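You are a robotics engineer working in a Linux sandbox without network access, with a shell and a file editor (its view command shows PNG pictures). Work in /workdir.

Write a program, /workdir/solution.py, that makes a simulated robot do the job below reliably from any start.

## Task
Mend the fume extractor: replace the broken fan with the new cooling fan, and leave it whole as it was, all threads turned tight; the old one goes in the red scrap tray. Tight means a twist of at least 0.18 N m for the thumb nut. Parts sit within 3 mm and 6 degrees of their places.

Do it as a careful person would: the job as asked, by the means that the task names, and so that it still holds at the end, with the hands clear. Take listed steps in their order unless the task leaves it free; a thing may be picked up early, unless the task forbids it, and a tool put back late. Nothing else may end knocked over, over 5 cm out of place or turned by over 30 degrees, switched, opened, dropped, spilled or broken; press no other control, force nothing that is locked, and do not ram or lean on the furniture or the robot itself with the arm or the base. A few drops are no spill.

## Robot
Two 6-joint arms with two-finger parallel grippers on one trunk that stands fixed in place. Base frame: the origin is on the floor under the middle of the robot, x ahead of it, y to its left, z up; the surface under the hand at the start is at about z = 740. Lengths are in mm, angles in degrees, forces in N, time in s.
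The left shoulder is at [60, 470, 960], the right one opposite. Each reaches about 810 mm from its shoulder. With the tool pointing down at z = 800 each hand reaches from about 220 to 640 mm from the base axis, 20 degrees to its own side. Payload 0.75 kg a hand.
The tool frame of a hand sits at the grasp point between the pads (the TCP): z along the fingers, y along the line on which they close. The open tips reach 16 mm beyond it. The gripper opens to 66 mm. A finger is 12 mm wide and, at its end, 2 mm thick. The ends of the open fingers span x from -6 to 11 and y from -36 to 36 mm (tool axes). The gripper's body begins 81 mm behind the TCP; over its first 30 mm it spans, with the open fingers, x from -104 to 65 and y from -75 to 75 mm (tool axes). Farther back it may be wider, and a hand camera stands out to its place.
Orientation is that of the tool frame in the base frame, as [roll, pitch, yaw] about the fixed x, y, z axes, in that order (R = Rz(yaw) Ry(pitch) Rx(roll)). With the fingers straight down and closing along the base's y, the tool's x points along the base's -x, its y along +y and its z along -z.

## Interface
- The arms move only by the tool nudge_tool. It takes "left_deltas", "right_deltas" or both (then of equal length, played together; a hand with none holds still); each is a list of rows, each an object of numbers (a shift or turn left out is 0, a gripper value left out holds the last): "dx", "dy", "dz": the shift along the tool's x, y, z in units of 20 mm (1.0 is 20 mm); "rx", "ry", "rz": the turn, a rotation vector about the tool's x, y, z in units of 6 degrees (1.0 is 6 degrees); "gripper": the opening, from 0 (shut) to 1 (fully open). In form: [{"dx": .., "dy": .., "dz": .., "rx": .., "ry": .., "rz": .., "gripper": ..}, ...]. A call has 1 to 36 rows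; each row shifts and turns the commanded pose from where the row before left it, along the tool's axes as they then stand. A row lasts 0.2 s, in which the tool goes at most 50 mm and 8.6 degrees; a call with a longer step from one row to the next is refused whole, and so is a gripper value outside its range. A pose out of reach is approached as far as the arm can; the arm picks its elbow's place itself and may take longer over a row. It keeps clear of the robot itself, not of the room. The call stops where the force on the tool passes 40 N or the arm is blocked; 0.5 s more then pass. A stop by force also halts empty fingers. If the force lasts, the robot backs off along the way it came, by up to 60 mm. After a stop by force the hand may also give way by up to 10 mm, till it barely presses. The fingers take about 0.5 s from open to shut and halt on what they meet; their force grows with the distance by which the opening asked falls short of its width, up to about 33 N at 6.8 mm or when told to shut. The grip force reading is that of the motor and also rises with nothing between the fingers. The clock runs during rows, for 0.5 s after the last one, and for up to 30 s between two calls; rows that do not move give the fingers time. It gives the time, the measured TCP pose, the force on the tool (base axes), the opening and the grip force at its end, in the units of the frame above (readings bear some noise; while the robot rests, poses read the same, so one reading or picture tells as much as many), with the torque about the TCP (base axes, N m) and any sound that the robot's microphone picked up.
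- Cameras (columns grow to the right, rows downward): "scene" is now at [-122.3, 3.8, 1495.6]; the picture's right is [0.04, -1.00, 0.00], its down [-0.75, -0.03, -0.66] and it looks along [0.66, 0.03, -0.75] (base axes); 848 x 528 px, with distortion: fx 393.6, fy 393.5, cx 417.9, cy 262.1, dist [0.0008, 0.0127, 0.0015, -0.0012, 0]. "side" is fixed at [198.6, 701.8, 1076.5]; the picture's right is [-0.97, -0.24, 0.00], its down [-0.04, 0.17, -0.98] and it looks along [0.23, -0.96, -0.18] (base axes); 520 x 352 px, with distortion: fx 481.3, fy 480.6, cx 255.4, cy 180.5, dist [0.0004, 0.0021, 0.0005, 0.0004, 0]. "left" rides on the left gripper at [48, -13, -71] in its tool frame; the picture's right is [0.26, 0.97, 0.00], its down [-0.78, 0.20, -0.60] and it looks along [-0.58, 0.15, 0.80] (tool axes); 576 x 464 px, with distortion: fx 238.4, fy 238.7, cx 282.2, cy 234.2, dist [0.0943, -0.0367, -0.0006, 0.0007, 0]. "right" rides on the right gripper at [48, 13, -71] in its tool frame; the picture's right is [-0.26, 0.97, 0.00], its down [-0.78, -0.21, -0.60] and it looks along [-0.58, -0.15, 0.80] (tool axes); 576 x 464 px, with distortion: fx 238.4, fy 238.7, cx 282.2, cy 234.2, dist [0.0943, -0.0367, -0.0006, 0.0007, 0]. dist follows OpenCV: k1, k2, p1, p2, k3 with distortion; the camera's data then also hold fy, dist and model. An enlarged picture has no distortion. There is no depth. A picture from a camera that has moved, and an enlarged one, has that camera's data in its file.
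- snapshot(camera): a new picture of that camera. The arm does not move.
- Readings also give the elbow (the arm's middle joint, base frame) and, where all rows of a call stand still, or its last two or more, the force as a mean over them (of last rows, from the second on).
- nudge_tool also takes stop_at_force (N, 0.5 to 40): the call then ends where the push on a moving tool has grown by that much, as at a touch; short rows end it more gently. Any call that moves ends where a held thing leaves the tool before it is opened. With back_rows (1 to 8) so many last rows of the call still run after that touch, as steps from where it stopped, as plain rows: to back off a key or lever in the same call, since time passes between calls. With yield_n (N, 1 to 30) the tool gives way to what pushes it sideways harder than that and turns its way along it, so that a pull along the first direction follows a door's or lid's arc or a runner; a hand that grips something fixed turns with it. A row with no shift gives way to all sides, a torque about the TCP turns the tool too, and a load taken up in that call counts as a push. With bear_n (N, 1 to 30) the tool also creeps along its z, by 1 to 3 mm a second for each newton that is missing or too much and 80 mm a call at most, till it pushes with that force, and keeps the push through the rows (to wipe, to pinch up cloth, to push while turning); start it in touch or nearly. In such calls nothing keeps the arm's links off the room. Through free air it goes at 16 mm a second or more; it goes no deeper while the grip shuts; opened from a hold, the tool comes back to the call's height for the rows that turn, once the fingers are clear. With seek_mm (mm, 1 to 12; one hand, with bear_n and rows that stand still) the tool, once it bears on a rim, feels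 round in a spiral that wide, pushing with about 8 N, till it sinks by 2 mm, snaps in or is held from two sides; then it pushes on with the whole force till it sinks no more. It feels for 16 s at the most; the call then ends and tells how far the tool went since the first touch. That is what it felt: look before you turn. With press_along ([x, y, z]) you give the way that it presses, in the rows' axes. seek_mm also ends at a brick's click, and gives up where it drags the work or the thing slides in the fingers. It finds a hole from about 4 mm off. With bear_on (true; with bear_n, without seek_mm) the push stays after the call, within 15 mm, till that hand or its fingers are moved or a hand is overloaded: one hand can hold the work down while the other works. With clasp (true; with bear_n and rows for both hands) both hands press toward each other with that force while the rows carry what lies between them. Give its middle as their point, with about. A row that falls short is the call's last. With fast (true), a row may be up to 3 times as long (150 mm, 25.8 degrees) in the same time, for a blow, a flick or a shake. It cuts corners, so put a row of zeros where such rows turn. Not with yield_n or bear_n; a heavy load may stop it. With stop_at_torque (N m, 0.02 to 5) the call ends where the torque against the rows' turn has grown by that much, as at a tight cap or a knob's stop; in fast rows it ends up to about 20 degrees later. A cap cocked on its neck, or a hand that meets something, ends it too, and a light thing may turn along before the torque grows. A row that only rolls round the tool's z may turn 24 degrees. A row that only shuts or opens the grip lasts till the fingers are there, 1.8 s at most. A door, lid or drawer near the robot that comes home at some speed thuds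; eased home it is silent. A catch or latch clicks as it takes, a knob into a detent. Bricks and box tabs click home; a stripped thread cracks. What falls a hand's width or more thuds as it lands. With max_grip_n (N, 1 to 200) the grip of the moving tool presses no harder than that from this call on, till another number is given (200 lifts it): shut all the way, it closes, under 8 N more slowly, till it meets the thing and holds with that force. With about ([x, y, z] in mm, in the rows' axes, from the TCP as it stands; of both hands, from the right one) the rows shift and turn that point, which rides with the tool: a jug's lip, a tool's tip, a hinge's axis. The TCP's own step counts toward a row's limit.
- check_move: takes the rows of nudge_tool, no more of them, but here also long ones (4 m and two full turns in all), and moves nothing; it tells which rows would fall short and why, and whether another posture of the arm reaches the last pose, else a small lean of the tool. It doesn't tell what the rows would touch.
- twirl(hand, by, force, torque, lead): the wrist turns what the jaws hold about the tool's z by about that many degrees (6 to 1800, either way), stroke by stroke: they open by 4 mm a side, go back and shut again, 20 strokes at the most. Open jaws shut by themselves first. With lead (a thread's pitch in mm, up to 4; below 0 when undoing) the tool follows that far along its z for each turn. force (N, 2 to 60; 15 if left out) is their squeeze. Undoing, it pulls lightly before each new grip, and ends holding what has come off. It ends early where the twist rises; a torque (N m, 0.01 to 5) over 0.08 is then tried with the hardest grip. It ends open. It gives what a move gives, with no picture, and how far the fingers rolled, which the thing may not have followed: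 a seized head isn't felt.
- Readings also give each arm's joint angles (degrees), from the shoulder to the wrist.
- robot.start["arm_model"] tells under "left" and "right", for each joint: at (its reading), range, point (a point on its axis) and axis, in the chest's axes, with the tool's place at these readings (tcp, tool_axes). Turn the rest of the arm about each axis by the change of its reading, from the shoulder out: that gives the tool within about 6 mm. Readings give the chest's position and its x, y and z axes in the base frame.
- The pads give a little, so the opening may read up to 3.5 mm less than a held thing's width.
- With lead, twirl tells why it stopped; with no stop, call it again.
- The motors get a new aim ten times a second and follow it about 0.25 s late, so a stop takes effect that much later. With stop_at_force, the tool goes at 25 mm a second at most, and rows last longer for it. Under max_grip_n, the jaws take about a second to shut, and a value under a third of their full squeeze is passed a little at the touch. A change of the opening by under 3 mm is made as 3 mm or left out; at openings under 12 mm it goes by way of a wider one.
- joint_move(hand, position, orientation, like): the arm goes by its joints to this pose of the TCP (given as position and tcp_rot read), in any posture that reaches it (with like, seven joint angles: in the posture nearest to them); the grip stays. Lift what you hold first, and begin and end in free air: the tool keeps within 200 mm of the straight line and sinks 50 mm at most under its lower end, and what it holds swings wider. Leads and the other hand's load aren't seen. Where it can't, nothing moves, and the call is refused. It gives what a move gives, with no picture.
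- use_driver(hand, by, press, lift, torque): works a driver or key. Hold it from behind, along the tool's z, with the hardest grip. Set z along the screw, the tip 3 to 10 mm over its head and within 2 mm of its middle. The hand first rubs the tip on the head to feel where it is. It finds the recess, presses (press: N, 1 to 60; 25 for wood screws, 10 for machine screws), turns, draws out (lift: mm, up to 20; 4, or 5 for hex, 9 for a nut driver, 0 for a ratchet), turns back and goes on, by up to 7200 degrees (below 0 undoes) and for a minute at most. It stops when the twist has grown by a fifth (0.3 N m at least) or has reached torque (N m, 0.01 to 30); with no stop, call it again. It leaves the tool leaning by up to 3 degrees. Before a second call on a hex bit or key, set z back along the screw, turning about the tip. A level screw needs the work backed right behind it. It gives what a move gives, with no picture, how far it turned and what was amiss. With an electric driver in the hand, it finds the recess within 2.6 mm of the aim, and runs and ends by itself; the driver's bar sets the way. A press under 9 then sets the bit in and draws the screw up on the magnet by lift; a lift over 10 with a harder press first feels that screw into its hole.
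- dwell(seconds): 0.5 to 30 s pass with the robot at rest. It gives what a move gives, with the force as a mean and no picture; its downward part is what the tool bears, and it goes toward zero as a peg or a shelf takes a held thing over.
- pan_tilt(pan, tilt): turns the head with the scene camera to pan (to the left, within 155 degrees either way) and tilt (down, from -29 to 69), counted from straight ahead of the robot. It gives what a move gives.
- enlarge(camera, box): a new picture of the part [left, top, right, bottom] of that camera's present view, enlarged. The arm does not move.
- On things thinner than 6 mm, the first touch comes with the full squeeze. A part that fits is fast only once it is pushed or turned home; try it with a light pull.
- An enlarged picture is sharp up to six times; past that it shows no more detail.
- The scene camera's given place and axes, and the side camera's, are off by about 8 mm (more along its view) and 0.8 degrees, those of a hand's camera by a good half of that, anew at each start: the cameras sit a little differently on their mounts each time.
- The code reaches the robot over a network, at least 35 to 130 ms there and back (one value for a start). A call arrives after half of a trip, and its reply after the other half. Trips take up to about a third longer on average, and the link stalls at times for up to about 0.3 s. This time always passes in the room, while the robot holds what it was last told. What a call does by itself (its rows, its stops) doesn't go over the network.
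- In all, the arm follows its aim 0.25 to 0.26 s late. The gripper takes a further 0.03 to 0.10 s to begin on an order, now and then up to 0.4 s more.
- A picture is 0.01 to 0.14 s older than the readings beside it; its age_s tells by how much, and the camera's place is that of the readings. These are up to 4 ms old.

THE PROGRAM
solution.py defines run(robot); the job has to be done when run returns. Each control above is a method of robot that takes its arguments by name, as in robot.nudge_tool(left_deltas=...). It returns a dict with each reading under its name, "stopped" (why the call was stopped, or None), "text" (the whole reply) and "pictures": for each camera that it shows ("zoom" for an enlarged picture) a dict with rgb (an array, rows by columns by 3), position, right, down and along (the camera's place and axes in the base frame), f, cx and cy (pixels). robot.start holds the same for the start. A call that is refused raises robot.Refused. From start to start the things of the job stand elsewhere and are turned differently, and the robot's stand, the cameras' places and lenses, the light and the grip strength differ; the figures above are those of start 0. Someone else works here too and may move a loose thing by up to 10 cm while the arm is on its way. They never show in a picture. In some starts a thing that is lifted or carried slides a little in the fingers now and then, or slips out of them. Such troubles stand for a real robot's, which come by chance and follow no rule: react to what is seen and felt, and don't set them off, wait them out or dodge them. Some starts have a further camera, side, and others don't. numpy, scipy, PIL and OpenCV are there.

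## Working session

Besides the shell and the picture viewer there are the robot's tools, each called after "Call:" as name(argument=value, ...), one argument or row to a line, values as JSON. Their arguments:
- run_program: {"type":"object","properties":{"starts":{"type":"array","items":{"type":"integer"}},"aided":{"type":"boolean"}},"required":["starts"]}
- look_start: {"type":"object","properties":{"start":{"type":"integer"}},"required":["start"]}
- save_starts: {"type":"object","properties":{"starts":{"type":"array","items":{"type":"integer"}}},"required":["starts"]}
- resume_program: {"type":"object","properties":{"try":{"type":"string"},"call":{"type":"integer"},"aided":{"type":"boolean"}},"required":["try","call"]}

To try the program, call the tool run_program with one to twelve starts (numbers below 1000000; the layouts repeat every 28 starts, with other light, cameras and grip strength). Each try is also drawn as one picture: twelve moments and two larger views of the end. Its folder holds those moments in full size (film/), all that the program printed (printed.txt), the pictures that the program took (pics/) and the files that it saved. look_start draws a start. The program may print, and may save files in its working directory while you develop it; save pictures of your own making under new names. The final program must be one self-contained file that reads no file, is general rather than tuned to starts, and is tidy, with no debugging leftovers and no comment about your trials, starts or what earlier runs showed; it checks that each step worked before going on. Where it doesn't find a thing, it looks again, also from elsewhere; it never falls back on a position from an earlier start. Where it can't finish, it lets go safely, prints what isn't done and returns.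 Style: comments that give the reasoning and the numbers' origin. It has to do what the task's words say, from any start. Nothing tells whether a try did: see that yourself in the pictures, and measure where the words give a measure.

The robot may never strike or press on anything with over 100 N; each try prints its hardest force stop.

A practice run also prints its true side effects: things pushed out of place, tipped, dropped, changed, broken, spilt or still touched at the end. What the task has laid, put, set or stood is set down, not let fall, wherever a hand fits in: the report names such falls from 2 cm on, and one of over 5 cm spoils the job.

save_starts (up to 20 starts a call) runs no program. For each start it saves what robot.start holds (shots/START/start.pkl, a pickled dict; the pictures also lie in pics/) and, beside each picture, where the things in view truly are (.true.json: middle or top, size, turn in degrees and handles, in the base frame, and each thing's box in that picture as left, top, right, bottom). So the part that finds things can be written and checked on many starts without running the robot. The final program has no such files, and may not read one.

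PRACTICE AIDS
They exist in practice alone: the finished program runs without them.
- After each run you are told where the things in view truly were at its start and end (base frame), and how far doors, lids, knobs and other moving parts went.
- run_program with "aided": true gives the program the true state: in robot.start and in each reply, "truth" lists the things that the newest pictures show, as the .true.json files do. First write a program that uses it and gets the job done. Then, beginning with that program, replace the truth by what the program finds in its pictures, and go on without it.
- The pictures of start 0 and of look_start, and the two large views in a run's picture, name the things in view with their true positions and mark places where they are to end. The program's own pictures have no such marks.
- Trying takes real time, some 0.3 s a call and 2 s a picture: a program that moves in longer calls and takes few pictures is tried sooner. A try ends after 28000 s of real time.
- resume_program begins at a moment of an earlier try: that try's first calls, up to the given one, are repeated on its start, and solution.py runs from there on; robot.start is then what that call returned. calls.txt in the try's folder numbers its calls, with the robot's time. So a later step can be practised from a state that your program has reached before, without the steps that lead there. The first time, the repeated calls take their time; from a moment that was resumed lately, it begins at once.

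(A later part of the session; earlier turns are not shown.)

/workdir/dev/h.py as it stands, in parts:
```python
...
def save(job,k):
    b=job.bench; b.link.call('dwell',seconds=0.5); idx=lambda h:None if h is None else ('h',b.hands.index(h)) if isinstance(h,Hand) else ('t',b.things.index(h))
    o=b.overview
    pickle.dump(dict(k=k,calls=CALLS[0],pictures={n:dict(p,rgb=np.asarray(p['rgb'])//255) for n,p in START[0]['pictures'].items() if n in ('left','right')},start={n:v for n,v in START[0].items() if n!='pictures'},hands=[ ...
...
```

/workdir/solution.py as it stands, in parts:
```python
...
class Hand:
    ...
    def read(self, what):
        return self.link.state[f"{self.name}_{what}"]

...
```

Call:
run_program(
  starts=[412,413,414,415,416,417,418,419,420,421,422,423],
)

```text
start 412: the program ran to its end; ended at 859 s after 522 calls; force stops 0; side effects: none; picture: runs/083_start412/film.png
truly, at the start (base frame, mm): fume extractor base middle [405.0, 4.0, 797.0], turned -105.0 degrees; cooling fan middle [332.0, -156.0, 758.0], turned 112.0 degrees; fan shroud middle [405.0, 4.0, 800.0], turned -105.0 degrees; carbon filter middle [405.0, 4.0, 818.0], turned -105.0 degrees; intake grille middle [405.0, 4.0, 830.0], turned -105.0 degrees; thumb nut middle [421.0, 67.0, 842.0], turned -105.0 degrees; thumb nut middle [389.0, -59.0, 842.0], turned -105.0 degrees; red scrap tray top [393.0, -321.0, 752.0], turned 175.0 degrees; red scrap tray middle [393.0, -321.0, 763.0], turned 175.0 degrees; grey parts board middle [439.0, -53.0, 744.0], turned -88.0 degrees; fume extractor leaflet middle [715.0, -40.0, 873.0], turned -90.0 degrees
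truly, at the end (base frame, mm): fume extractor base middle [411.0, -1.0, 797.0], turned -104.0 degrees; cooling fan middle [405.0, -25.0, 798.0], turned 166.0 degrees; fan shroud middle [411.0, 0.0, 800.0], turned -104.0 degrees; carbon filter middle [411.0, 0.0, 818.0], turned -104.0 degrees; intake grille middle [412.0, 0.0, 830.0], turned -104.0 degrees; thumb nut middle [427.0, 62.0, 842.0], turned -9.0 degrees; thumb nut middle [395.0, -64.0, 842.0], turned 40.0 degrees; broken fan middle [393.0, -320.0, 762.0], turned -155.0 degrees; red scrap tray top [393.0, -320.0, 752.0], turned 175.0 degrees; red scrap tray middle [393.0, -320.0, 763.0], turned 175.0 degrees; orange cloth middle [654.0, 427.0, 766.0], its own corners [[540.0, 469.0, 741.0], [680.0, 443.0, 741.0], [796.0, 349.0, 741.0], [598.0, 468.0, 800.0]], 19% lying open
The extractor is mended and the broken fan lies in the scrap tray.

start 413: the program ran to its end; ended at 993 s after 584 calls; force stops 0; side effects: none; picture: runs/083_start413/film.png
truly, at the start (base frame, mm): fume extractor base middle [496.0, 93.0, 797.0], turned -18.0 degrees; cooling fan middle [452.0, -41.0, 757.0], turned -26.0 degrees; fan shroud middle [496.0, 93.0, 800.0], turned -18.0 degrees; carbon filter middle [496.0, 93.0, 818.0], turned -18.0 degrees; intake grille middle [496.0, 93.0, 830.0], turned -18.0 degrees; thumb nut middle [434.0, 113.0, 842.0], turned -18.0 degrees; thumb nut middle [558.0, 74.0, 842.0], turned -18.0 degrees; red scrap tray top [608.0, -130.0, 752.0], turned 83.0 degrees; grey parts board middle [484.0, 145.0, 744.0], turned -45.0 degrees; red scrap tray middle [608.0, -130.0, 763.0], turned 83.0 degrees; fume extractor leaflet middle [691.0, 313.0, 873.0],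 turned -44.0 degrees
truly, at the end (base frame, mm): fume extractor base middle [501.0, 96.0, 797.0], turned -16.0 degrees; cooling fan middle [526.0, 89.0, 798.0], turned -16.0 degrees; fan shroud middle [501.0, 95.0, 800.0], turned -16.0 degrees; carbon filter middle [501.0, 96.0, 818.0], turned -16.0 degrees; intake grille middle [501.0, 96.0, 830.0], turned -16.0 degrees; thumb nut middle [439.0, 115.0, 842.0], turned 57.0 degrees; thumb nut middle [563.0, 78.0, 842.0], turned -6.0 degrees; broken fan middle [611.0, -129.0, 762.0], turned -142.0 degrees; red scrap tray top [608.0, -130.0, 752.0], turned 83.0 degrees; orange cloth middle [302.0, 623.0, 766.0], its own corners [[192.0, 572.0, 741.0], [309.0, 653.0, 741.0], [457.0, 668.0, 741.0], [233.0, 612.0, 800.0]], 19% lying open; grey parts board middle [484.0, 145.0, 744.0], turned -45.0 degrees; fume extractor leaflet middle [691.0, 313.0, 873.0], turned -44.0 degrees
Try 1 failed, since the thumb nut is not where it was.
The extractor is mended and the broken fan lies in the scrap tray.

start 414: the program ran to its end; ended at 883 s after 527 calls; force stops 0; side effects: none; picture: runs/083_start414/film.png
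truly, at the start (base frame, mm): fume extractor base middle [442.0, -82.0, 797.0], turned -51.0 degrees; cooling fan middle [313.0, -246.0, 758.0], turned -23.0 degrees; fan shroud middle [442.0, -82.0, 800.0], turned -51.0 degrees; carbon filter middle [442.0, -82.0, 818.0], turned -51.0 degrees; intake grille middle [442.0, -82.0, 830.0], turned -51.0 degrees; thumb nut middle [401.0, -31.0, 842.0], turned -51.0 degrees; thumb nut middle [483.0, -132.0, 842.0], turned -51.0 degrees; red scrap tray top [461.0, -334.0, 752.0], turned -89.0 degrees; grey parts board middle [397.0, -90.0, 744.0], turned -89.0 degrees; red scrap tray middle [461.0, -334.0, 763.0], turned -89.0 degrees; fume extractor leaflet middle [665.0, -90.0, 873.0], turned -90.0 degrees
truly, at the end (base frame, mm): fume extractor base middle [448.0, -89.0, 797.0], turned -51.0 degrees; cooling fan middle [464.0, -109.0, 798.0], turned 39.0 degrees; fan shroud middle [449.0, -89.0, 800.0], turned -51.0 degrees; carbon filter middle [449.0, -89.0, 818.0], turned -51.0 degrees; intake grille middle [449.0, -89.0, 830.0], turned -51.0 degrees; thumb nut middle [407.0, -38.0, 842.0], turned 9.0 degrees; thumb nut middle [489.0, -139.0, 842.0], turned -28.0 degrees; broken fan middle [460.0, -333.0, 762.0], turned -164.0 degrees; red scrap tray top [461.0, -334.0, 752.0], turned -89.0 degrees; red scrap tray middle [461.0, -334.0, 763.0], turned -89.0 degrees; orange cloth middle [604.0, 377.0, 766.0], its own corners [[490.0, 419.0, 741.0], [630.0, 393.0, 741.0], [746.0, 299.0, 741.0], [548.0, 418.0, 800.0]], 19% lying open; grey parts board middle [397.0, -90.0, 744.0], turned -89.0 degrees
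The extractor is mended and the broken fan lies in the scrap tray.

start 415: the program ran to its end; ended at 1030 s after 608 calls; force stops 0; side effects: none; picture: runs/083_start415/film.png
truly, at the start (base frame, mm): fume extractor base middle [421.0, 7.0, 797.0], turned -77.0 degrees; cooling fan middle [305.0, -115.0, 758.0], turned 70.0 degrees; fan shroud middle [421.0, 7.0, 800.0], turned -77.0 degrees; carbon filter middle [421.0, 7.0, 818.0], turned -77.0 degrees; intake grille middle [421.0, 7.0, 830.0], turned -77.0 degrees; thumb nut middle [406.0, 70.0, 842.0], turned -77.0 degrees; thumb nut middle [436.0, -57.0, 842.0], turned -77.0 degrees; red scrap tray top [503.0, -285.0, 752.0], turned -91.0 degrees; grey parts board middle [447.0, -39.0, 744.0], turned -91.0 degrees; red scrap tray middle [503.0, -285.0, 763.0], turned -91.0 degrees; fume extractor leaflet middle [715.0, -40.0, 873.0], turned -90.0 degrees
truly, at the end (base frame, mm): fume extractor base middle [420.0, 7.0, 797.0], turned -78.0 degrees; cooling fan middle [426.0, -17.0, 798.0], turned 12.0 degrees; fan shroud middle [420.0, 7.0, 800.0], turned -78.0 degrees; carbon filter middle [420.0, 7.0, 818.0], turned -78.0 degrees; intake grille middle [420.0, 7.0, 830.0], turned -78.0 degrees; thumb nut middle [407.0, 71.0, 842.0], turned 70.0 degrees; thumb nut middle [433.0, -57.0, 842.0], turned 49.0 degrees; broken fan middle [502.0, -282.0, 762.0], turned -151.0 degrees; red scrap tray top [503.0, -285.0, 752.0], turned -91.0 degrees; red scrap tray middle [503.0, -285.0, 763.0], turned -91.0 degrees; orange cloth middle [654.0, 427.0, 766.0], its own corners [[540.0, 469.0, 741.0], [680.0, 443.0, 741.0], [796.0, 349.0, 741.0], [598.0, 468.0, 800.0]],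 19% lying open
Taking hold of the nut anew, since the left hand was stopped: stopped in row 4 (left hand): the held thing left the tool; the commanded pose is now the measured one.
Try 1 failed, since the left hand was stopped: stopped in row 4 (left hand): the held thing left the tool; the commanded pose is now the measured one.
The thumb nut has slipped out of the hand.
The extractor is mended and the broken fan lies in the scrap tray.

start 416: the program ran to its end; ended at 946 s after 552 calls; force stops 0; side effects: none; picture: runs/083_start416/film.png
truly, at the start (base frame, mm): fume extractor base middle [443.0, 94.0, 797.0], turned -106.0 degrees; cooling fan middle [334.0, -110.0, 757.0], turned 50.0 degrees; fan shroud middle [443.0, 94.0, 800.0], turned -106.0 degrees; carbon filter middle [443.0, 94.0, 818.0], turned -106.0 degrees; intake grille middle [443.0, 94.0, 830.0], turned -106.0 degrees; thumb nut middle [461.0, 157.0, 842.0], turned -106.0 degrees; thumb nut middle [425.0, 31.0, 842.0], turned -106.0 degrees; red scrap tray top [424.0, -264.0, 752.0], turned 25.0 degrees; grey parts board middle [488.0, -14.0, 744.0], turned -89.0 degrees; red scrap tray middle [424.0, -264.0, 763.0], turned 25.0 degrees
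truly, at the end (base frame, mm): fume extractor base middle [440.0, 92.0, 797.0], turned -106.0 degrees; cooling fan middle [433.0, 67.0, 798.0], turned -16.0 degrees; fan shroud middle [440.0, 91.0, 800.0], turned -106.0 degrees; carbon filter middle [440.0, 91.0, 818.0], turned -106.0 degrees; intake grille middle [440.0, 91.0, 830.0], turned -106.0 degrees; thumb nut middle [458.0, 154.0, 842.0], turned 6.0 degrees; thumb nut middle [421.0, 29.0, 842.0], turned 53.0 degrees; broken fan middle [423.0, -264.0, 762.0], turned 25.0 degrees; red scrap tray top [424.0, -264.0, 752.0], turned 25.0 degrees; red scrap tray middle [424.0, -264.0, 763.0], turned 25.0 degrees
The extractor is mended and the broken fan lies in the scrap tray.

start 417: the program ran to its end; ended at 1171 s after 798 calls; force stops 0; side effects: none; picture: runs/083_start417/film.png
truly, at the start (base frame, mm): fume extractor base middle [434.0, 6.0, 797.0], turned -56.0 degrees; cooling fan middle [371.0, -172.0, 758.0], turned 40.0 degrees; fan shroud middle [434.0, 6.0, 800.0], turned -56.0 degrees; carbon filter middle [434.0, 6.0, 818.0], turned -56.0 degrees; intake grille middle [434.0, 6.0, 830.0], turned -56.0 degrees; thumb nut middle [398.0, 60.0, 842.0], turned -56.0 degrees; thumb nut middle [471.0, -48.0, 842.0], turned -56.0 degrees; red scrap tray top [509.0, -316.0, 752.0], turned -89.0 degrees; grey parts board middle [445.0, -72.0, 744.0], turned -89.0 degrees; red scrap tray middle [509.0, -316.0, 763.0], turned -89.0 degrees
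truly, at the end (base frame, mm): fume extractor base middle [437.0, 11.0, 797.0], turned -58.0 degrees; cooling fan middle [450.0, -10.0, 798.0], turned -148.0 degrees; fan shroud middle [437.0, 11.0, 800.0], turned -58.0 degrees; carbon filter middle [437.0, 11.0, 818.0], turned -58.0 degrees; intake grille middle [437.0, 11.0, 830.0], turned -58.0 degrees; thumb nut middle [403.0, 66.0, 842.0], turned 54.0 degrees; thumb nut middle [471.0, -44.0, 842.0], turned 82.0 degrees; broken fan middle [510.0, -314.0, 762.0], turned -164.0 degrees; red scrap tray top [509.0, -316.0, 752.0], turned -89.0 degrees; red scrap tray middle [509.0, -316.0, 763.0], turned -89.0 degrees; orange cloth middle [654.0, 427.0, 766.0], its own corners [[540.0, 469.0, 741.0], [680.0, 443.0, 741.0], [796.0, 349.0, 741.0], [598.0, 468.0, 800.0]], 19% lying open; grey parts board middle [445.0, -72.0, 744.0], turned -89.0 degrees
Try 1 failed, since the cover does not go on its pins.
The extractor is mended and the broken fan lies in the scrap tray.

start 418: the program ran to its end; ended at 874 s after 521 calls; force stops 0; side effects: none; picture: runs/083_start418/film.png
truly, at the start (base frame, mm): fume extractor base middle [388.0, 55.0, 797.0], turned -89.0 degrees; cooling fan middle [532.0, -107.0, 758.0], turned -169.0 degrees; fan shroud middle [388.0, 55.0, 800.0], turned -89.0 degrees; carbon filter middle [388.0, 56.0, 818.0], turned -89.0 degrees; intake grille middle [388.0, 56.0, 830.0], turned -89.0 degrees; thumb nut middle [387.0, 120.0, 842.0], turned -89.0 degrees; thumb nut middle [388.0, -9.0, 842.0], turned -89.0 degrees; red scrap tray top [502.0, -325.0, 752.0], turned -89.0 degrees; grey parts board middle [436.0, -81.0, 744.0], turned -89.0 degrees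; red scrap tray middle [502.0, -325.0, 763.0], turned -89.0 degrees; fume extractor leaflet middle [716.0, -56.0, 873.0], turned -89.0 degrees
truly, at the end (base frame, mm): fume extractor base middle [394.0, 61.0, 797.0], turned -89.0 degrees; cooling fan middle [395.0, 35.0, 798.0], turned -89.0 degrees; fan shroud middle [395.0, 60.0, 800.0], turned -89.0 degrees; carbon filter middle [395.0, 60.0, 818.0], turned -89.0 degrees; intake grille middle [395.0, 60.0, 830.0], turned -89.0 degrees; thumb nut middle [394.0, 126.0, 842.0], turned 52.0 degrees; thumb nut middle [395.0, -4.0, 842.0], turned -9.0 degrees; broken fan middle [502.0, -325.0, 762.0], turned -164.0 degrees; red scrap tray top [502.0, -324.0, 752.0], turned -89.0 degrees; red scrap tray middle [502.0, -324.0, 763.0], turned -89.0 degrees; orange cloth middle [654.0, 377.0, 766.0], its own corners [[540.0, 419.0, 741.0], [680.0, 393.0, 741.0], [796.0, 299.0, 741.0], [598.0, 418.0, 800.0]], 19% lying open; grey parts board middle [436.0, -81.0, 744.0], turned -89.0 degrees
Try 1 failed, since the right hand was stopped: stopped in row 8 (right hand): the held thing left the tool; the commanded pose is now the measured one.
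The thumb nut has slipped out of the hand.
The extractor is mended and the broken fan lies in the scrap tray.

start 419: the program ran to its end; ended at 915 s after 567 calls; force stops 0; side effects: none; picture: runs/083_start419/film.png
truly, at the start (base frame, mm): fume extractor base middle [454.0, -79.0, 797.0], turned -58.0 degrees; cooling fan middle [298.0, -116.0, 758.0], turned 84.0 degrees; fan shroud middle [454.0, -79.0, 800.0], turned -58.0 degrees; carbon filter middle [454.0, -79.0, 818.0], turned -58.0 degrees; intake grille middle [454.0, -79.0, 830.0], turned -58.0 degrees; thumb nut middle [419.0, -24.0, 842.0], turned -58.0 degrees; thumb nut middle [489.0, -134.0, 842.0], turned -58.0 degrees; red scrap tray top [410.0, -310.0, 752.0], turned -77.0 degrees; red scrap tray middle [410.0, -310.0, 763.0], turned -77.0 degrees; grey parts board middle [447.0, -52.0, 744.0], turned -91.0 degrees; fume extractor leaflet middle [718.0, 4.0, 873.0], turned -90.0 degrees
truly, at the end (base frame, mm): fume extractor base middle [456.0, -83.0, 797.0], turned -57.0 degrees; cooling fan middle [470.0, -105.0, 798.0], turned 123.0 degrees; fan shroud middle [456.0, -83.0, 800.0], turned -58.0 degrees; carbon filter middle [456.0, -84.0, 818.0], turned -57.0 degrees; intake grille middle [456.0, -84.0, 830.0], turned -57.0 degrees; thumb nut middle [421.0, -29.0, 842.0], turned 100.0 degrees; thumb nut middle [491.0, -138.0, 842.0], turned 58.0 degrees; broken fan middle [408.0, -310.0, 762.0], turned -152.0 degrees; red scrap tray top [410.0, -310.0, 752.0], turned -77.0 degrees; red scrap tray middle [410.0, -310.0, 763.0], turned -77.0 degrees; orange cloth middle [654.0, 427.0, 766.0], its own corners [[540.0, 469.0, 741.0], [680.0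, 443.0, 741.0], [796.0, 349.0, 741.0], [598.0, 468.0, 800.0]], 19% lying open; grey parts board middle [447.0, -51.0, 744.0], turned -91.0 degrees
Taking hold of the nut anew, since the right hand was stopped: stopped in row 4 (right hand): the held thing left the tool; the commanded pose is now the measured one.
Try 1 failed, since the right hand was stopped: stopped in row 15 (right hand): the held thing left the tool; the commanded pose is now the measured one.
The extractor is mended and the broken fan lies in the scrap tray.

start 420: the program ran to its end; ended at 921 s after 559 calls; force stops 0; side effects: none; picture: runs/083_start420/film.png
truly, at the start (base frame, mm): fume extractor base middle [479.0, 77.0, 797.0], turned -127.0 degrees; cooling fan middle [346.0, -87.0, 758.0], turned 75.0 degrees; fan shroud middle [479.0, 77.0, 800.0], turned -127.0 degrees; carbon filter middle [479.0, 77.0, 818.0], turned -127.0 degrees; intake grille middle [479.0, 77.0, 830.0], turned -127.0 degrees; thumb nut middle [519.0, 129.0, 842.0], turned -127.0 degrees; thumb nut middle [440.0, 26.0, 842.0], turned -127.0 degrees; red scrap tray top [501.0, -282.0, 752.0], turned -91.0 degrees; grey parts board middle [445.0, -37.0, 744.0], turned -91.0 degrees; red scrap tray middle [501.0, -282.0, 763.0], turned -91.0 degrees
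truly, at the end (base frame, mm): fume extractor base middle [480.0, 75.0, 797.0], turned -128.0 degrees; cooling fan middle [464.0, 55.0, 798.0], turned 52.0 degrees; fan shroud middle [480.0, 75.0, 800.0], turned -128.0 degrees; carbon filter middle [481.0, 75.0, 818.0], turned -128.0 degrees; intake grille middle [481.0, 75.0, 830.0], turned -128.0 degrees; thumb nut middle [520.0, 126.0, 842.0], turned 107.0 degrees; thumb nut middle [440.0, 24.0, 842.0], turned -115.0 degrees; broken fan middle [502.0, -283.0, 762.0], turned 29.0 degrees; red scrap tray top [501.0, -282.0, 752.0], turned -91.0 degrees; red scrap tray middle [501.0, -282.0, 763.0], turned -91.0 degrees; orange cloth middle [654.0, 427.0, 766.0], its own corners [[540.0, 469.0, 741.0], [680.0, 443.0, 741.0], [796.0, 349.0, 741.0], [598.0, 468.0, 800.0]], 19% lying open
The extractor is mended and the broken fan lies in the scrap tray.

start 421: the program ran to its end; ended at 849 s after 528 calls; force stops 0; side effects: none; picture: runs/083_start421/film.png
truly, at the start (base frame, mm): fume extractor base middle [461.0, -62.0, 797.0], turned -101.0 degrees; cooling fan middle [300.0, -72.0, 758.0], turned 40.0 degrees; fan shroud middle [461.0, -62.0, 800.0], turned -101.0 degrees; carbon filter middle [461.0, -62.0, 818.0], turned -101.0 degrees; intake grille middle [461.0, -62.0, 830.0], turned -101.0 degrees; thumb nut middle [473.0, 1.0, 842.0], turned -101.0 degrees; thumb nut middle [449.0, -126.0, 842.0], turned -101.0 degrees; red scrap tray top [503.0, -264.0, 752.0], turned -89.0 degrees; grey parts board middle [437.0, -21.0, 744.0], turned -89.0 degrees; red scrap tray middle [503.0, -264.0, 763.0], turned -89.0 degrees
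truly, at the end (base frame, mm): fume extractor base middle [459.0, -64.0, 797.0], turned -99.0 degrees; cooling fan middle [455.0, -89.0, 798.0], turned 81.0 degrees; fan shroud middle [460.0, -64.0, 800.0], turned -99.0 degrees; carbon filter middle [460.0, -64.0, 818.0], turned -99.0 degrees; intake grille middle [460.0, -64.0, 830.0], turned -99.0 degrees; thumb nut middle [470.0, 0.0, 842.0], turned -46.0 degrees; thumb nut middle [449.0, -129.0, 842.0], turned -31.0 degrees; broken fan middle [503.0, -262.0, 762.0], turned -148.0 degrees; red scrap tray top [503.0, -264.0, 752.0], turned -89.0 degrees; red scrap tray middle [503.0, -264.0, 763.0], turned -89.0 degrees; orange cloth middle [654.0, 427.0, 766.0], its own corners [[540.0, 469.0, 741.0], [680.0, 443.0, 741.0], [796.0, 349.0, 741.0], [598.0, 468.0, 800.0]], 19% lying open
The extractor is mended and the broken fan lies in the scrap tray.

start 422: the program ran to its end; ended at 897 s after 566 calls; force stops 0; side effects: none; picture: runs/083_start422/film.png
truly, at the start (base frame, mm): fume extractor base middle [468.0, 71.0, 797.0], turned -50.0 degrees; cooling fan middle [301.0, -93.0, 758.0], turned 117.0 degrees; fan shroud middle [468.0, 71.0, 800.0], turned -50.0 degrees; carbon filter middle [468.0, 71.0, 818.0], turned -50.0 degrees; intake grille middle [468.0, 71.0, 830.0], turned -50.0 degrees; thumb nut middle [427.0, 122.0, 842.0], turned -50.0 degrees; thumb nut middle [510.0, 21.0, 842.0], turned -50.0 degrees; red scrap tray top [414.0, -332.0, 752.0], turned 90.0 degrees; grey parts board middle [446.0, -57.0, 744.0], turned -90.0 degrees; red scrap tray middle [414.0, -332.0, 763.0], turned 90.0 degrees; fume extractor leaflet middle [715.0, -90.0, 873.0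], turned -90.0 degrees
truly, at the end (base frame, mm): fume extractor base middle [461.0, 68.0, 797.0], turned -53.0 degrees; cooling fan middle [476.0, 48.0, 798.0], turned 127.0 degrees; fan shroud middle [461.0, 68.0, 800.0], turned -53.0 degrees; carbon filter middle [462.0, 68.0, 818.0], turned -53.0 degrees; intake grille middle [462.0, 68.0, 830.0], turned -53.0 degrees; thumb nut middle [422.0, 121.0, 842.0], turned 97.0 degrees; thumb nut middle [500.0, 16.0, 842.0], turned 106.0 degrees; broken fan middle [414.0, -331.0, 762.0], turned -165.0 degrees; red scrap tray top [414.0, -331.0, 752.0], turned 90.0 degrees; red scrap tray middle [414.0, -331.0, 763.0], turned 90.0 degrees; orange cloth middle [654.0, 377.0, 766.0], its own corners [[540.0, 419.0, 741.0], [680.0, 393.0, 741.0], [796.0, 299.0, 741.0], [598.0, 418.0, 800.0]], 19% lying open
The extractor is mended and the broken fan lies in the scrap tray.

start 423: the program ran to its end; ended at 919 s after 536 calls; force stops 0; side effects: none; picture: runs/083_start423/film.png
truly, at the start (base frame, mm): fume extractor base middle [461.0, 110.0, 797.0], turned -74.0 degrees; cooling fan middle [512.0, -101.0, 758.0], turned -176.0 degrees; fan shroud middle [461.0, 110.0, 800.0], turned -74.0 degrees; carbon filter middle [461.0, 110.0, 818.0], turned -74.0 degrees; intake grille middle [461.0, 110.0, 830.0], turned -74.0 degrees; thumb nut middle [443.0, 173.0, 842.0], turned -74.0 degrees; thumb nut middle [480.0, 48.0, 842.0], turned -74.0 degrees; red scrap tray top [324.0, -257.0, 752.0], turned 78.0 degrees; grey parts board middle [429.0, -4.0, 744.0], turned -92.0 degrees; red scrap tray middle [324.0, -257.0, 763.0], turned 78.0 degrees; fume extractor leaflet middle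 [710.0, -31.0, 873.0], turned -92.0 degrees; orange cloth middle [654.0, 427.0, 766.0], its own corners [[540.0, 469.0, 741.0], [680.0, 443.0, 741.0], [796.0, 349.0, 741.0], [598.0, 468.0, 800.0]], 19% lying open
truly, at the end (base frame, mm): fume extractor base middle [464.0, 111.0, 797.0], turned -75.0 degrees; cooling fan middle [470.0, 87.0, 798.0], turned -75.0 degrees; fan shroud middle [463.0, 111.0, 800.0], turned -74.0 degrees; carbon filter middle [463.0, 111.0, 818.0], turned -75.0 degrees; intake grille middle [463.0, 111.0, 830.0], turned -75.0 degrees; thumb nut middle [446.0, 174.0, 842.0], turned -53.0 degrees; thumb nut middle [481.0, 49.0, 842.0], turned 17.0 degrees; broken fan middle [323.0, -257.0, 762.0], turned -132.0 degrees; red scrap tray top [324.0, -257.0, 752.0], turned 77.0 degrees; red scrap tray middle [324.0, -257.0, 763.0], turned 77.0 degrees; orange cloth middle [654.0, 427.0, 766.0], its own corners [[540.0, 469.0, 741.0], [680.0, 443.0, 741.0], [796.0, 349.0, 741.0], [598.0, 468.0, 800.0]], 19% lying open
The extractor is mended and the broken fan lies in the scrap tray.
```

```bash
cd /workdir; ls; wc -l solution.py; md5sum solution.py; python3 -c "import ast;ast.parse(open('solution.py').read());print('parses')"; ls runs | tail -15; grep -n -i -E "open\(|pickle|truth|imwrite|\.save" solution.py | head
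```

```text
dev
dev_bak_032
dev_bak_036
dev_bak_040
dev_bak_044
dev_bak_048
dev_bak_051
dev_bak_060
dev_bak_076
dev_bak_080
fallback_051.py
fallback_080.py
pics
runs
shots
solution.py
start0
truths.txt
2443 solution.py
cf26849617d3454afc2cf916b7ecba8c  solution.py
parses
080_start411
081_start408
082_start408
083_start412
083_start413
083_start414
083_start415
083_start416
083_start417
083_start418
083_start419
083_start420
083_start421
083_start422
083_start423
```

```bash
cd /workdir; for d in runs/083_start*; do echo "== $d"; ls $d | tr '\n' ' '; echo; cat $d/printed.txt | tail -12; done
```

```text
== runs/083_start412
calls.txt film film.png pics printed.txt solution.py 
The extractor is mended and the broken fan lies in the scrap tray.
== runs/083_start413
calls.txt film film.png pics printed.txt solution.py 
Try 1 failed, since the thumb nut is not where it was.
The extractor is mended and the broken fan lies in the scrap tray.
== runs/083_start414
calls.txt film film.png pics printed.txt solution.py 
The extractor is mended and the broken fan lies in the scrap tray.
== runs/083_start415
calls.txt film film.png pics printed.txt solution.py 
Taking hold of the nut anew, since the left hand was stopped: stopped in row 4 (left hand): the held thing left the tool; the commanded pose is now the measured one.
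Try 1 failed, since the left hand was stopped: stopped in row 4 (left hand): the held thing left the tool; the commanded pose is now the measured one.
The thumb nut has slipped out of the hand.
The extractor is mended and the broken fan lies in the scrap tray.
== runs/083_start416
calls.txt film film.png pics printed.txt solution.py 
The extractor is mended and the broken fan lies in the scrap tray.
== runs/083_start417
calls.txt film film.png pics printed.txt solution.py 
Try 1 failed, since the cover does not go on its pins.
The extractor is mended and the broken fan lies in the scrap tray.
== runs/083_start418
calls.txt film film.png pics printed.txt solution.py 
Try 1 failed, since the right hand was stopped: stopped in row 8 (right hand): the held thing left the tool; the commanded pose is now the measured one.
The thumb nut has slipped out of the hand.
The extractor is mended and the broken fan lies in the scrap tray.
== runs/083_start419
calls.txt film film.png pics printed.txt solution.py 
Taking hold of the nut anew, since the right hand was stopped: stopped in row 4 (right hand): the held thing left the tool; the commanded pose is now the measured one.
Try 1 failed, since the right hand was stopped: stopped in row 15 (right hand): the held thing left the tool; the commanded pose is now the measured one.
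The extractor is mended and the broken fan lies in the scrap tray.
== runs/083_start420
calls.txt film film.png pics printed.txt solution.py 
The extractor is mended and the broken fan lies in the scrap tray.
== runs/083_start421
calls.txt film film.png pics printed.txt solution.py 
The extractor is mended and the broken fan lies in the scrap tray.
== runs/083_start422
calls.txt film film.png pics printed.txt solution.py 
The extractor is mended and the broken fan lies in the scrap tray.
== runs/083_start423
calls.txt film film.png pics printed.txt solution.py 
The extractor is mended and the broken fan lies in the scrap tray.
```

```bash
cd /workdir; cmp solution.py runs/083_start412/solution.py && echo same_as_tested
python3 - <<'E'
import glob
from PIL import Image, ImageDraw
ds=sorted(glob.glob('runs/083_start*'))
W,H=400,300
for name,idx in (('ext',-1),('tray',-4)):
    M=Image.new('RGB',(W*4,H*3))
    for i,d in enumerate(ds):
        z=sorted(glob.glob(d+'/pics/*zoom.png'))
        im=Image.open(z[idx]).convert('RGB'); im.thumbnail((W,H))
        ImageDraw.Draw(im).text((4,4),d[-3:],fill=(255,255,0))
        M.paste(im,((i%4)*W,(i//4)*H))
    M.save(f'/tmp/m083_{name}.png')
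E
wc -l runs/083_start*/calls.txt
```

```text
same_as_tested
   522 runs/083_start412/calls.txt
   584 runs/083_start413/calls.txt
   527 runs/083_start414/calls.txt
   608 runs/083_start415/calls.txt
   552 runs/083_start416/calls.txt
   798 runs/083_start417/calls.txt
   521 runs/083_start418/calls.txt
   567 runs/083_start419/calls.txt
   559 runs/083_start420/calls.txt
   528 runs/083_start421/calls.txt
   566 runs/083_start422/calls.txt
   536 runs/083_start423/calls.txt
  6868 total
```

View /tmp/m083_ext.png

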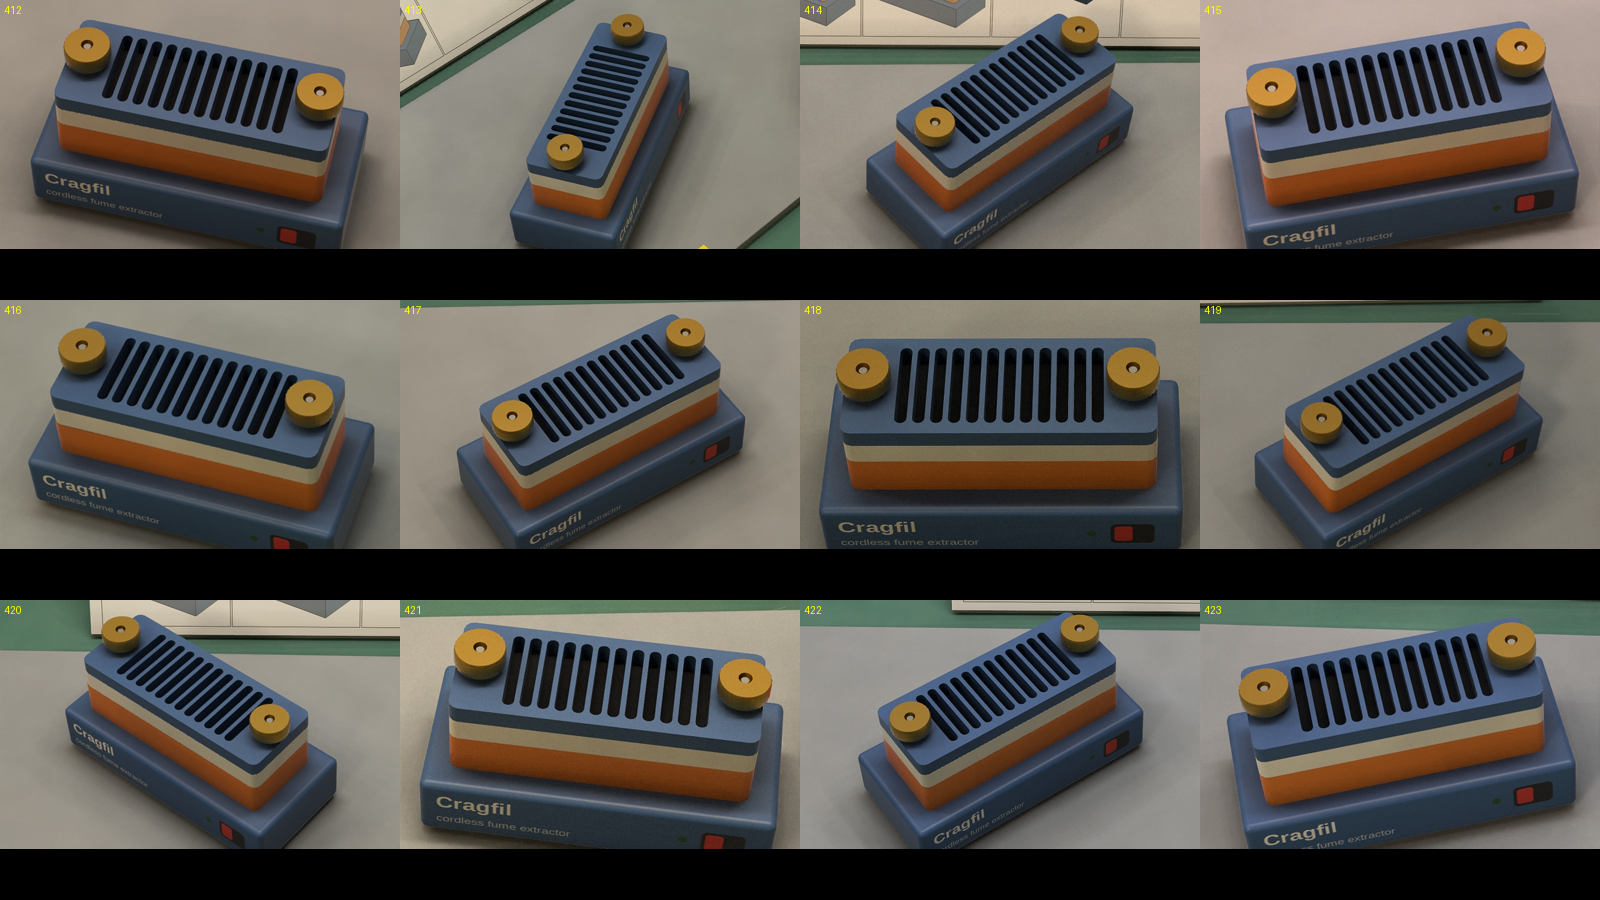

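View /tmp/m083_tray.png

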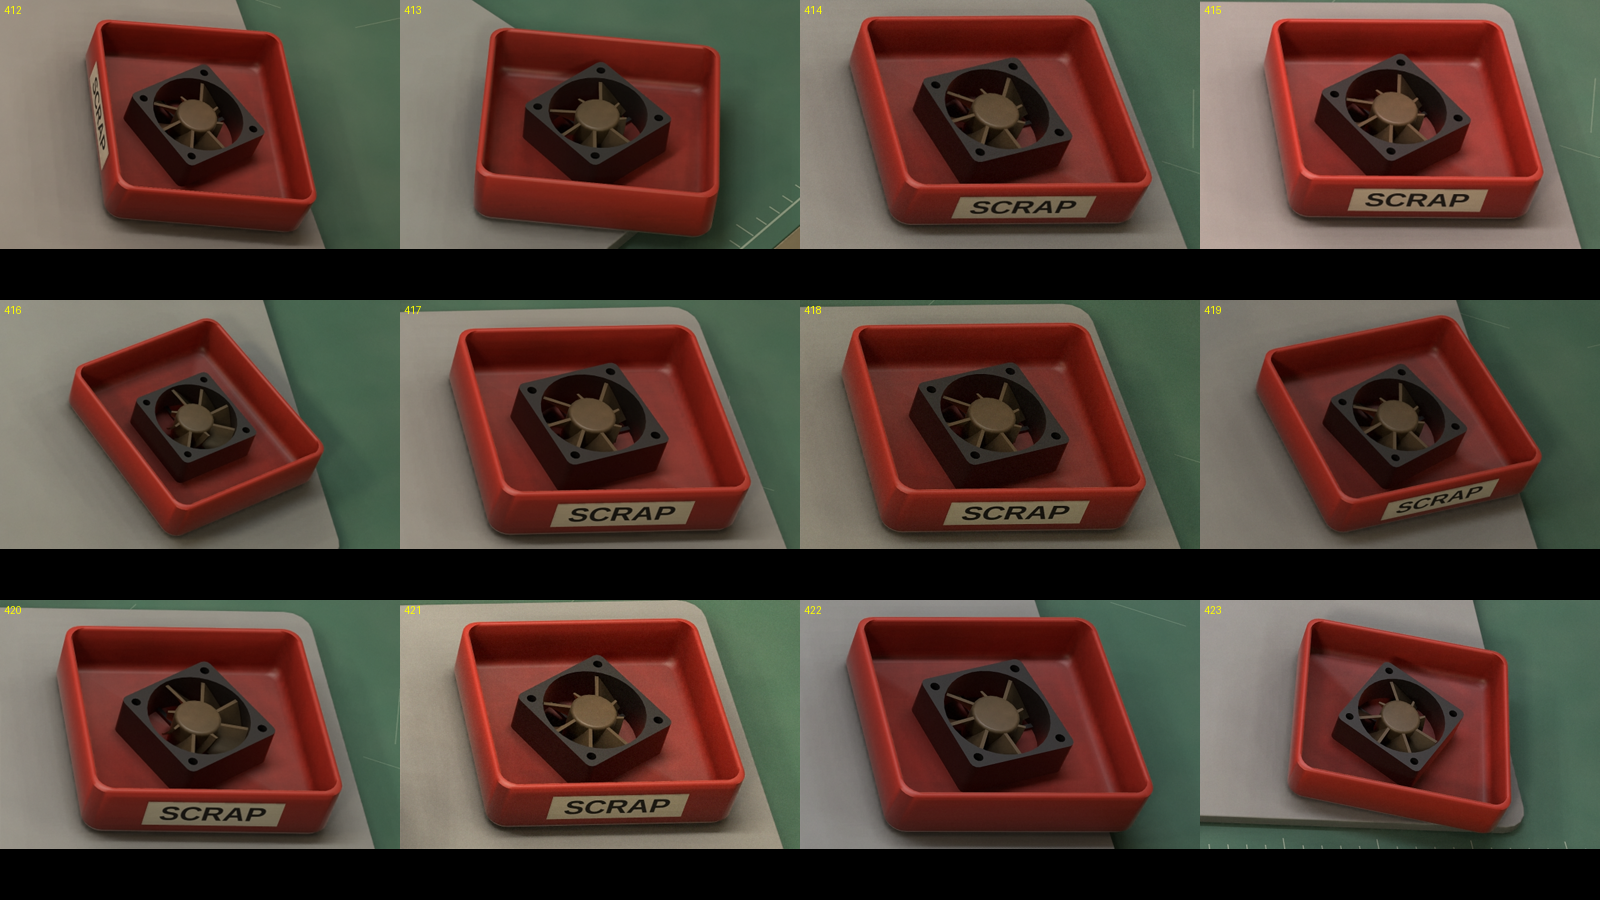

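```bash
cd /workdir; grep -n "does not go on its pins" solution.py; ls runs/083_start417/pics | grep png | wc -l; sed -n 1,3p runs/083_start417/calls.txt; awk '{print}' runs/083_start417/calls.txt | cut -c1-150 | sed -n 290,420p
```

```text
1983:        raise Trouble(f"the {thing.name} does not go on its pins")
205
1 0.8 s joint_move
2 4.6 s nudge_tool
3 5.4 s joint_move
290 502.2 s nudge_tool
291 503.2 s nudge_tool
292 504.2 s nudge_tool
293 505.2 s nudge_tool
294 506.2 s nudge_tool
295 507.2 s nudge_tool
296 508.2 s nudge_tool
297 508.3 s enlarge
298 508.4 s enlarge
299 511.4 s nudge_tool
300 512.4 s nudge_tool
301 512.5 s enlarge
302 512.6 s enlarge
303 515.7 s nudge_tool
304 516.7 s nudge_tool
305 517.7 s nudge_tool
306 518.7 s nudge_tool
307 519.7 s nudge_tool
308 520.7 s nudge_tool
309 521.7 s nudge_tool
310 522.7 s nudge_tool
311 523.7 s nudge_tool
312 523.8 s enlarge
313 523.9 s enlarge
314 526.9 s nudge_tool
315 527.9 s nudge_tool
316 528.0 s enlarge
317 528.1 s enlarge
318 531.2 s nudge_tool
319 532.2 s nudge_tool
320 533.2 s nudge_tool
321 534.2 s nudge_tool
322 535.2 s nudge_tool
323 536.2 s nudge_tool
324 537.2 s nudge_tool
325 538.2 s nudge_tool
326 539.2 s nudge_tool
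327 540.4 s nudge_tool
328 540.5 s enlarge
329 540.6 s enlarge
330 543.4 s nudge_tool
331 544.4 s nudge_tool
332 544.5 s enlarge
333 544.6 s enlarge
334 547.7 s nudge_tool
335 548.7 s nudge_tool
336 549.7 s nudge_tool
337 550.7 s nudge_tool
338 551.7 s nudge_tool
339 552.7 s nudge_tool
340 553.7 s nudge_tool
341 554.7 s nudge_tool
342 555.7 s nudge_tool
343 555.8 s enlarge
344 555.9 s enlarge
345 558.5 s nudge_tool
346 559.6 s nudge_tool
347 560.6 s nudge_tool
348 560.7 s enlarge
349 560.8 s enlarge
350 563.9 s nudge_tool
351 564.0 s enlarge
352 564.1 s enlarge
353 566.7 s nudge_tool
354 567.7 s nudge_tool
355 568.7 s nudge_tool
356 569.7 s nudge_tool
357 570.7 s nudge_tool
358 571.7 s nudge_tool
359 572.7 s nudge_tool
360 573.7 s nudge_tool
361 574.7 s nudge_tool
362 574.8 s enlarge
363 574.9 s enlarge
364 578.2 s nudge_tool
365 579.1 s nudge_tool
366 579.4 s enlarge
367 579.5 s enlarge
368 581.9 s nudge_tool
369 582.0 s enlarge
370 582.1 s enlarge
371 585.0 s nudge_tool
372 585.1 s enlarge
373 585.2 s enlarge
374 588.1 s nudge_tool
375 588.1 s enlarge
376 588.2 s enlarge
377 591.4 s nudge_tool
378 591.5 s enlarge
379 591.6 s enlarge
380 595.1 s nudge_tool
381 596.0 s nudge_tool
382 597.0 s nudge_tool
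383 598.0 s nudge_tool
384 599.0 s nudge_tool
385 600.0 s nudge_tool
386 601.0 s nudge_tool
387 602.0 s nudge_tool
388 603.0 s nudge_tool
389 604.0 s nudge_tool
390 605.0 s nudge_tool
391 606.1 s nudge_tool
392 607.1 s nudge_tool
393 608.2 s nudge_tool
394 608.3 s enlarge
395 608.4 s enlarge
396 611.9 s nudge_tool
397 613.3 s nudge_tool
398 613.4 s enlarge
399 613.5 s enlarge
400 616.4 s nudge_tool
401 616.5 s enlarge
402 616.6 s enlarge
403 619.9 s nudge_tool
404 620.9 s nudge_tool
405 621.9 s nudge_tool
406 622.9 s nudge_tool
407 623.9 s nudge_tool
408 624.9 s nudge_tool
409 625.9 s nudge_tool
410 626.9 s nudge_tool
411 627.9 s nudge_tool
412 628.0 s enlarge
413 628.1 s enlarge
414 631.0 s nudge_tool
415 632.4 s nudge_tool
416 632.5 s enlarge
417 632.6 s enlarge
418 635.8 s nudge_tool
419 635.9 s enlarge
420 636.0 s enlarge
```

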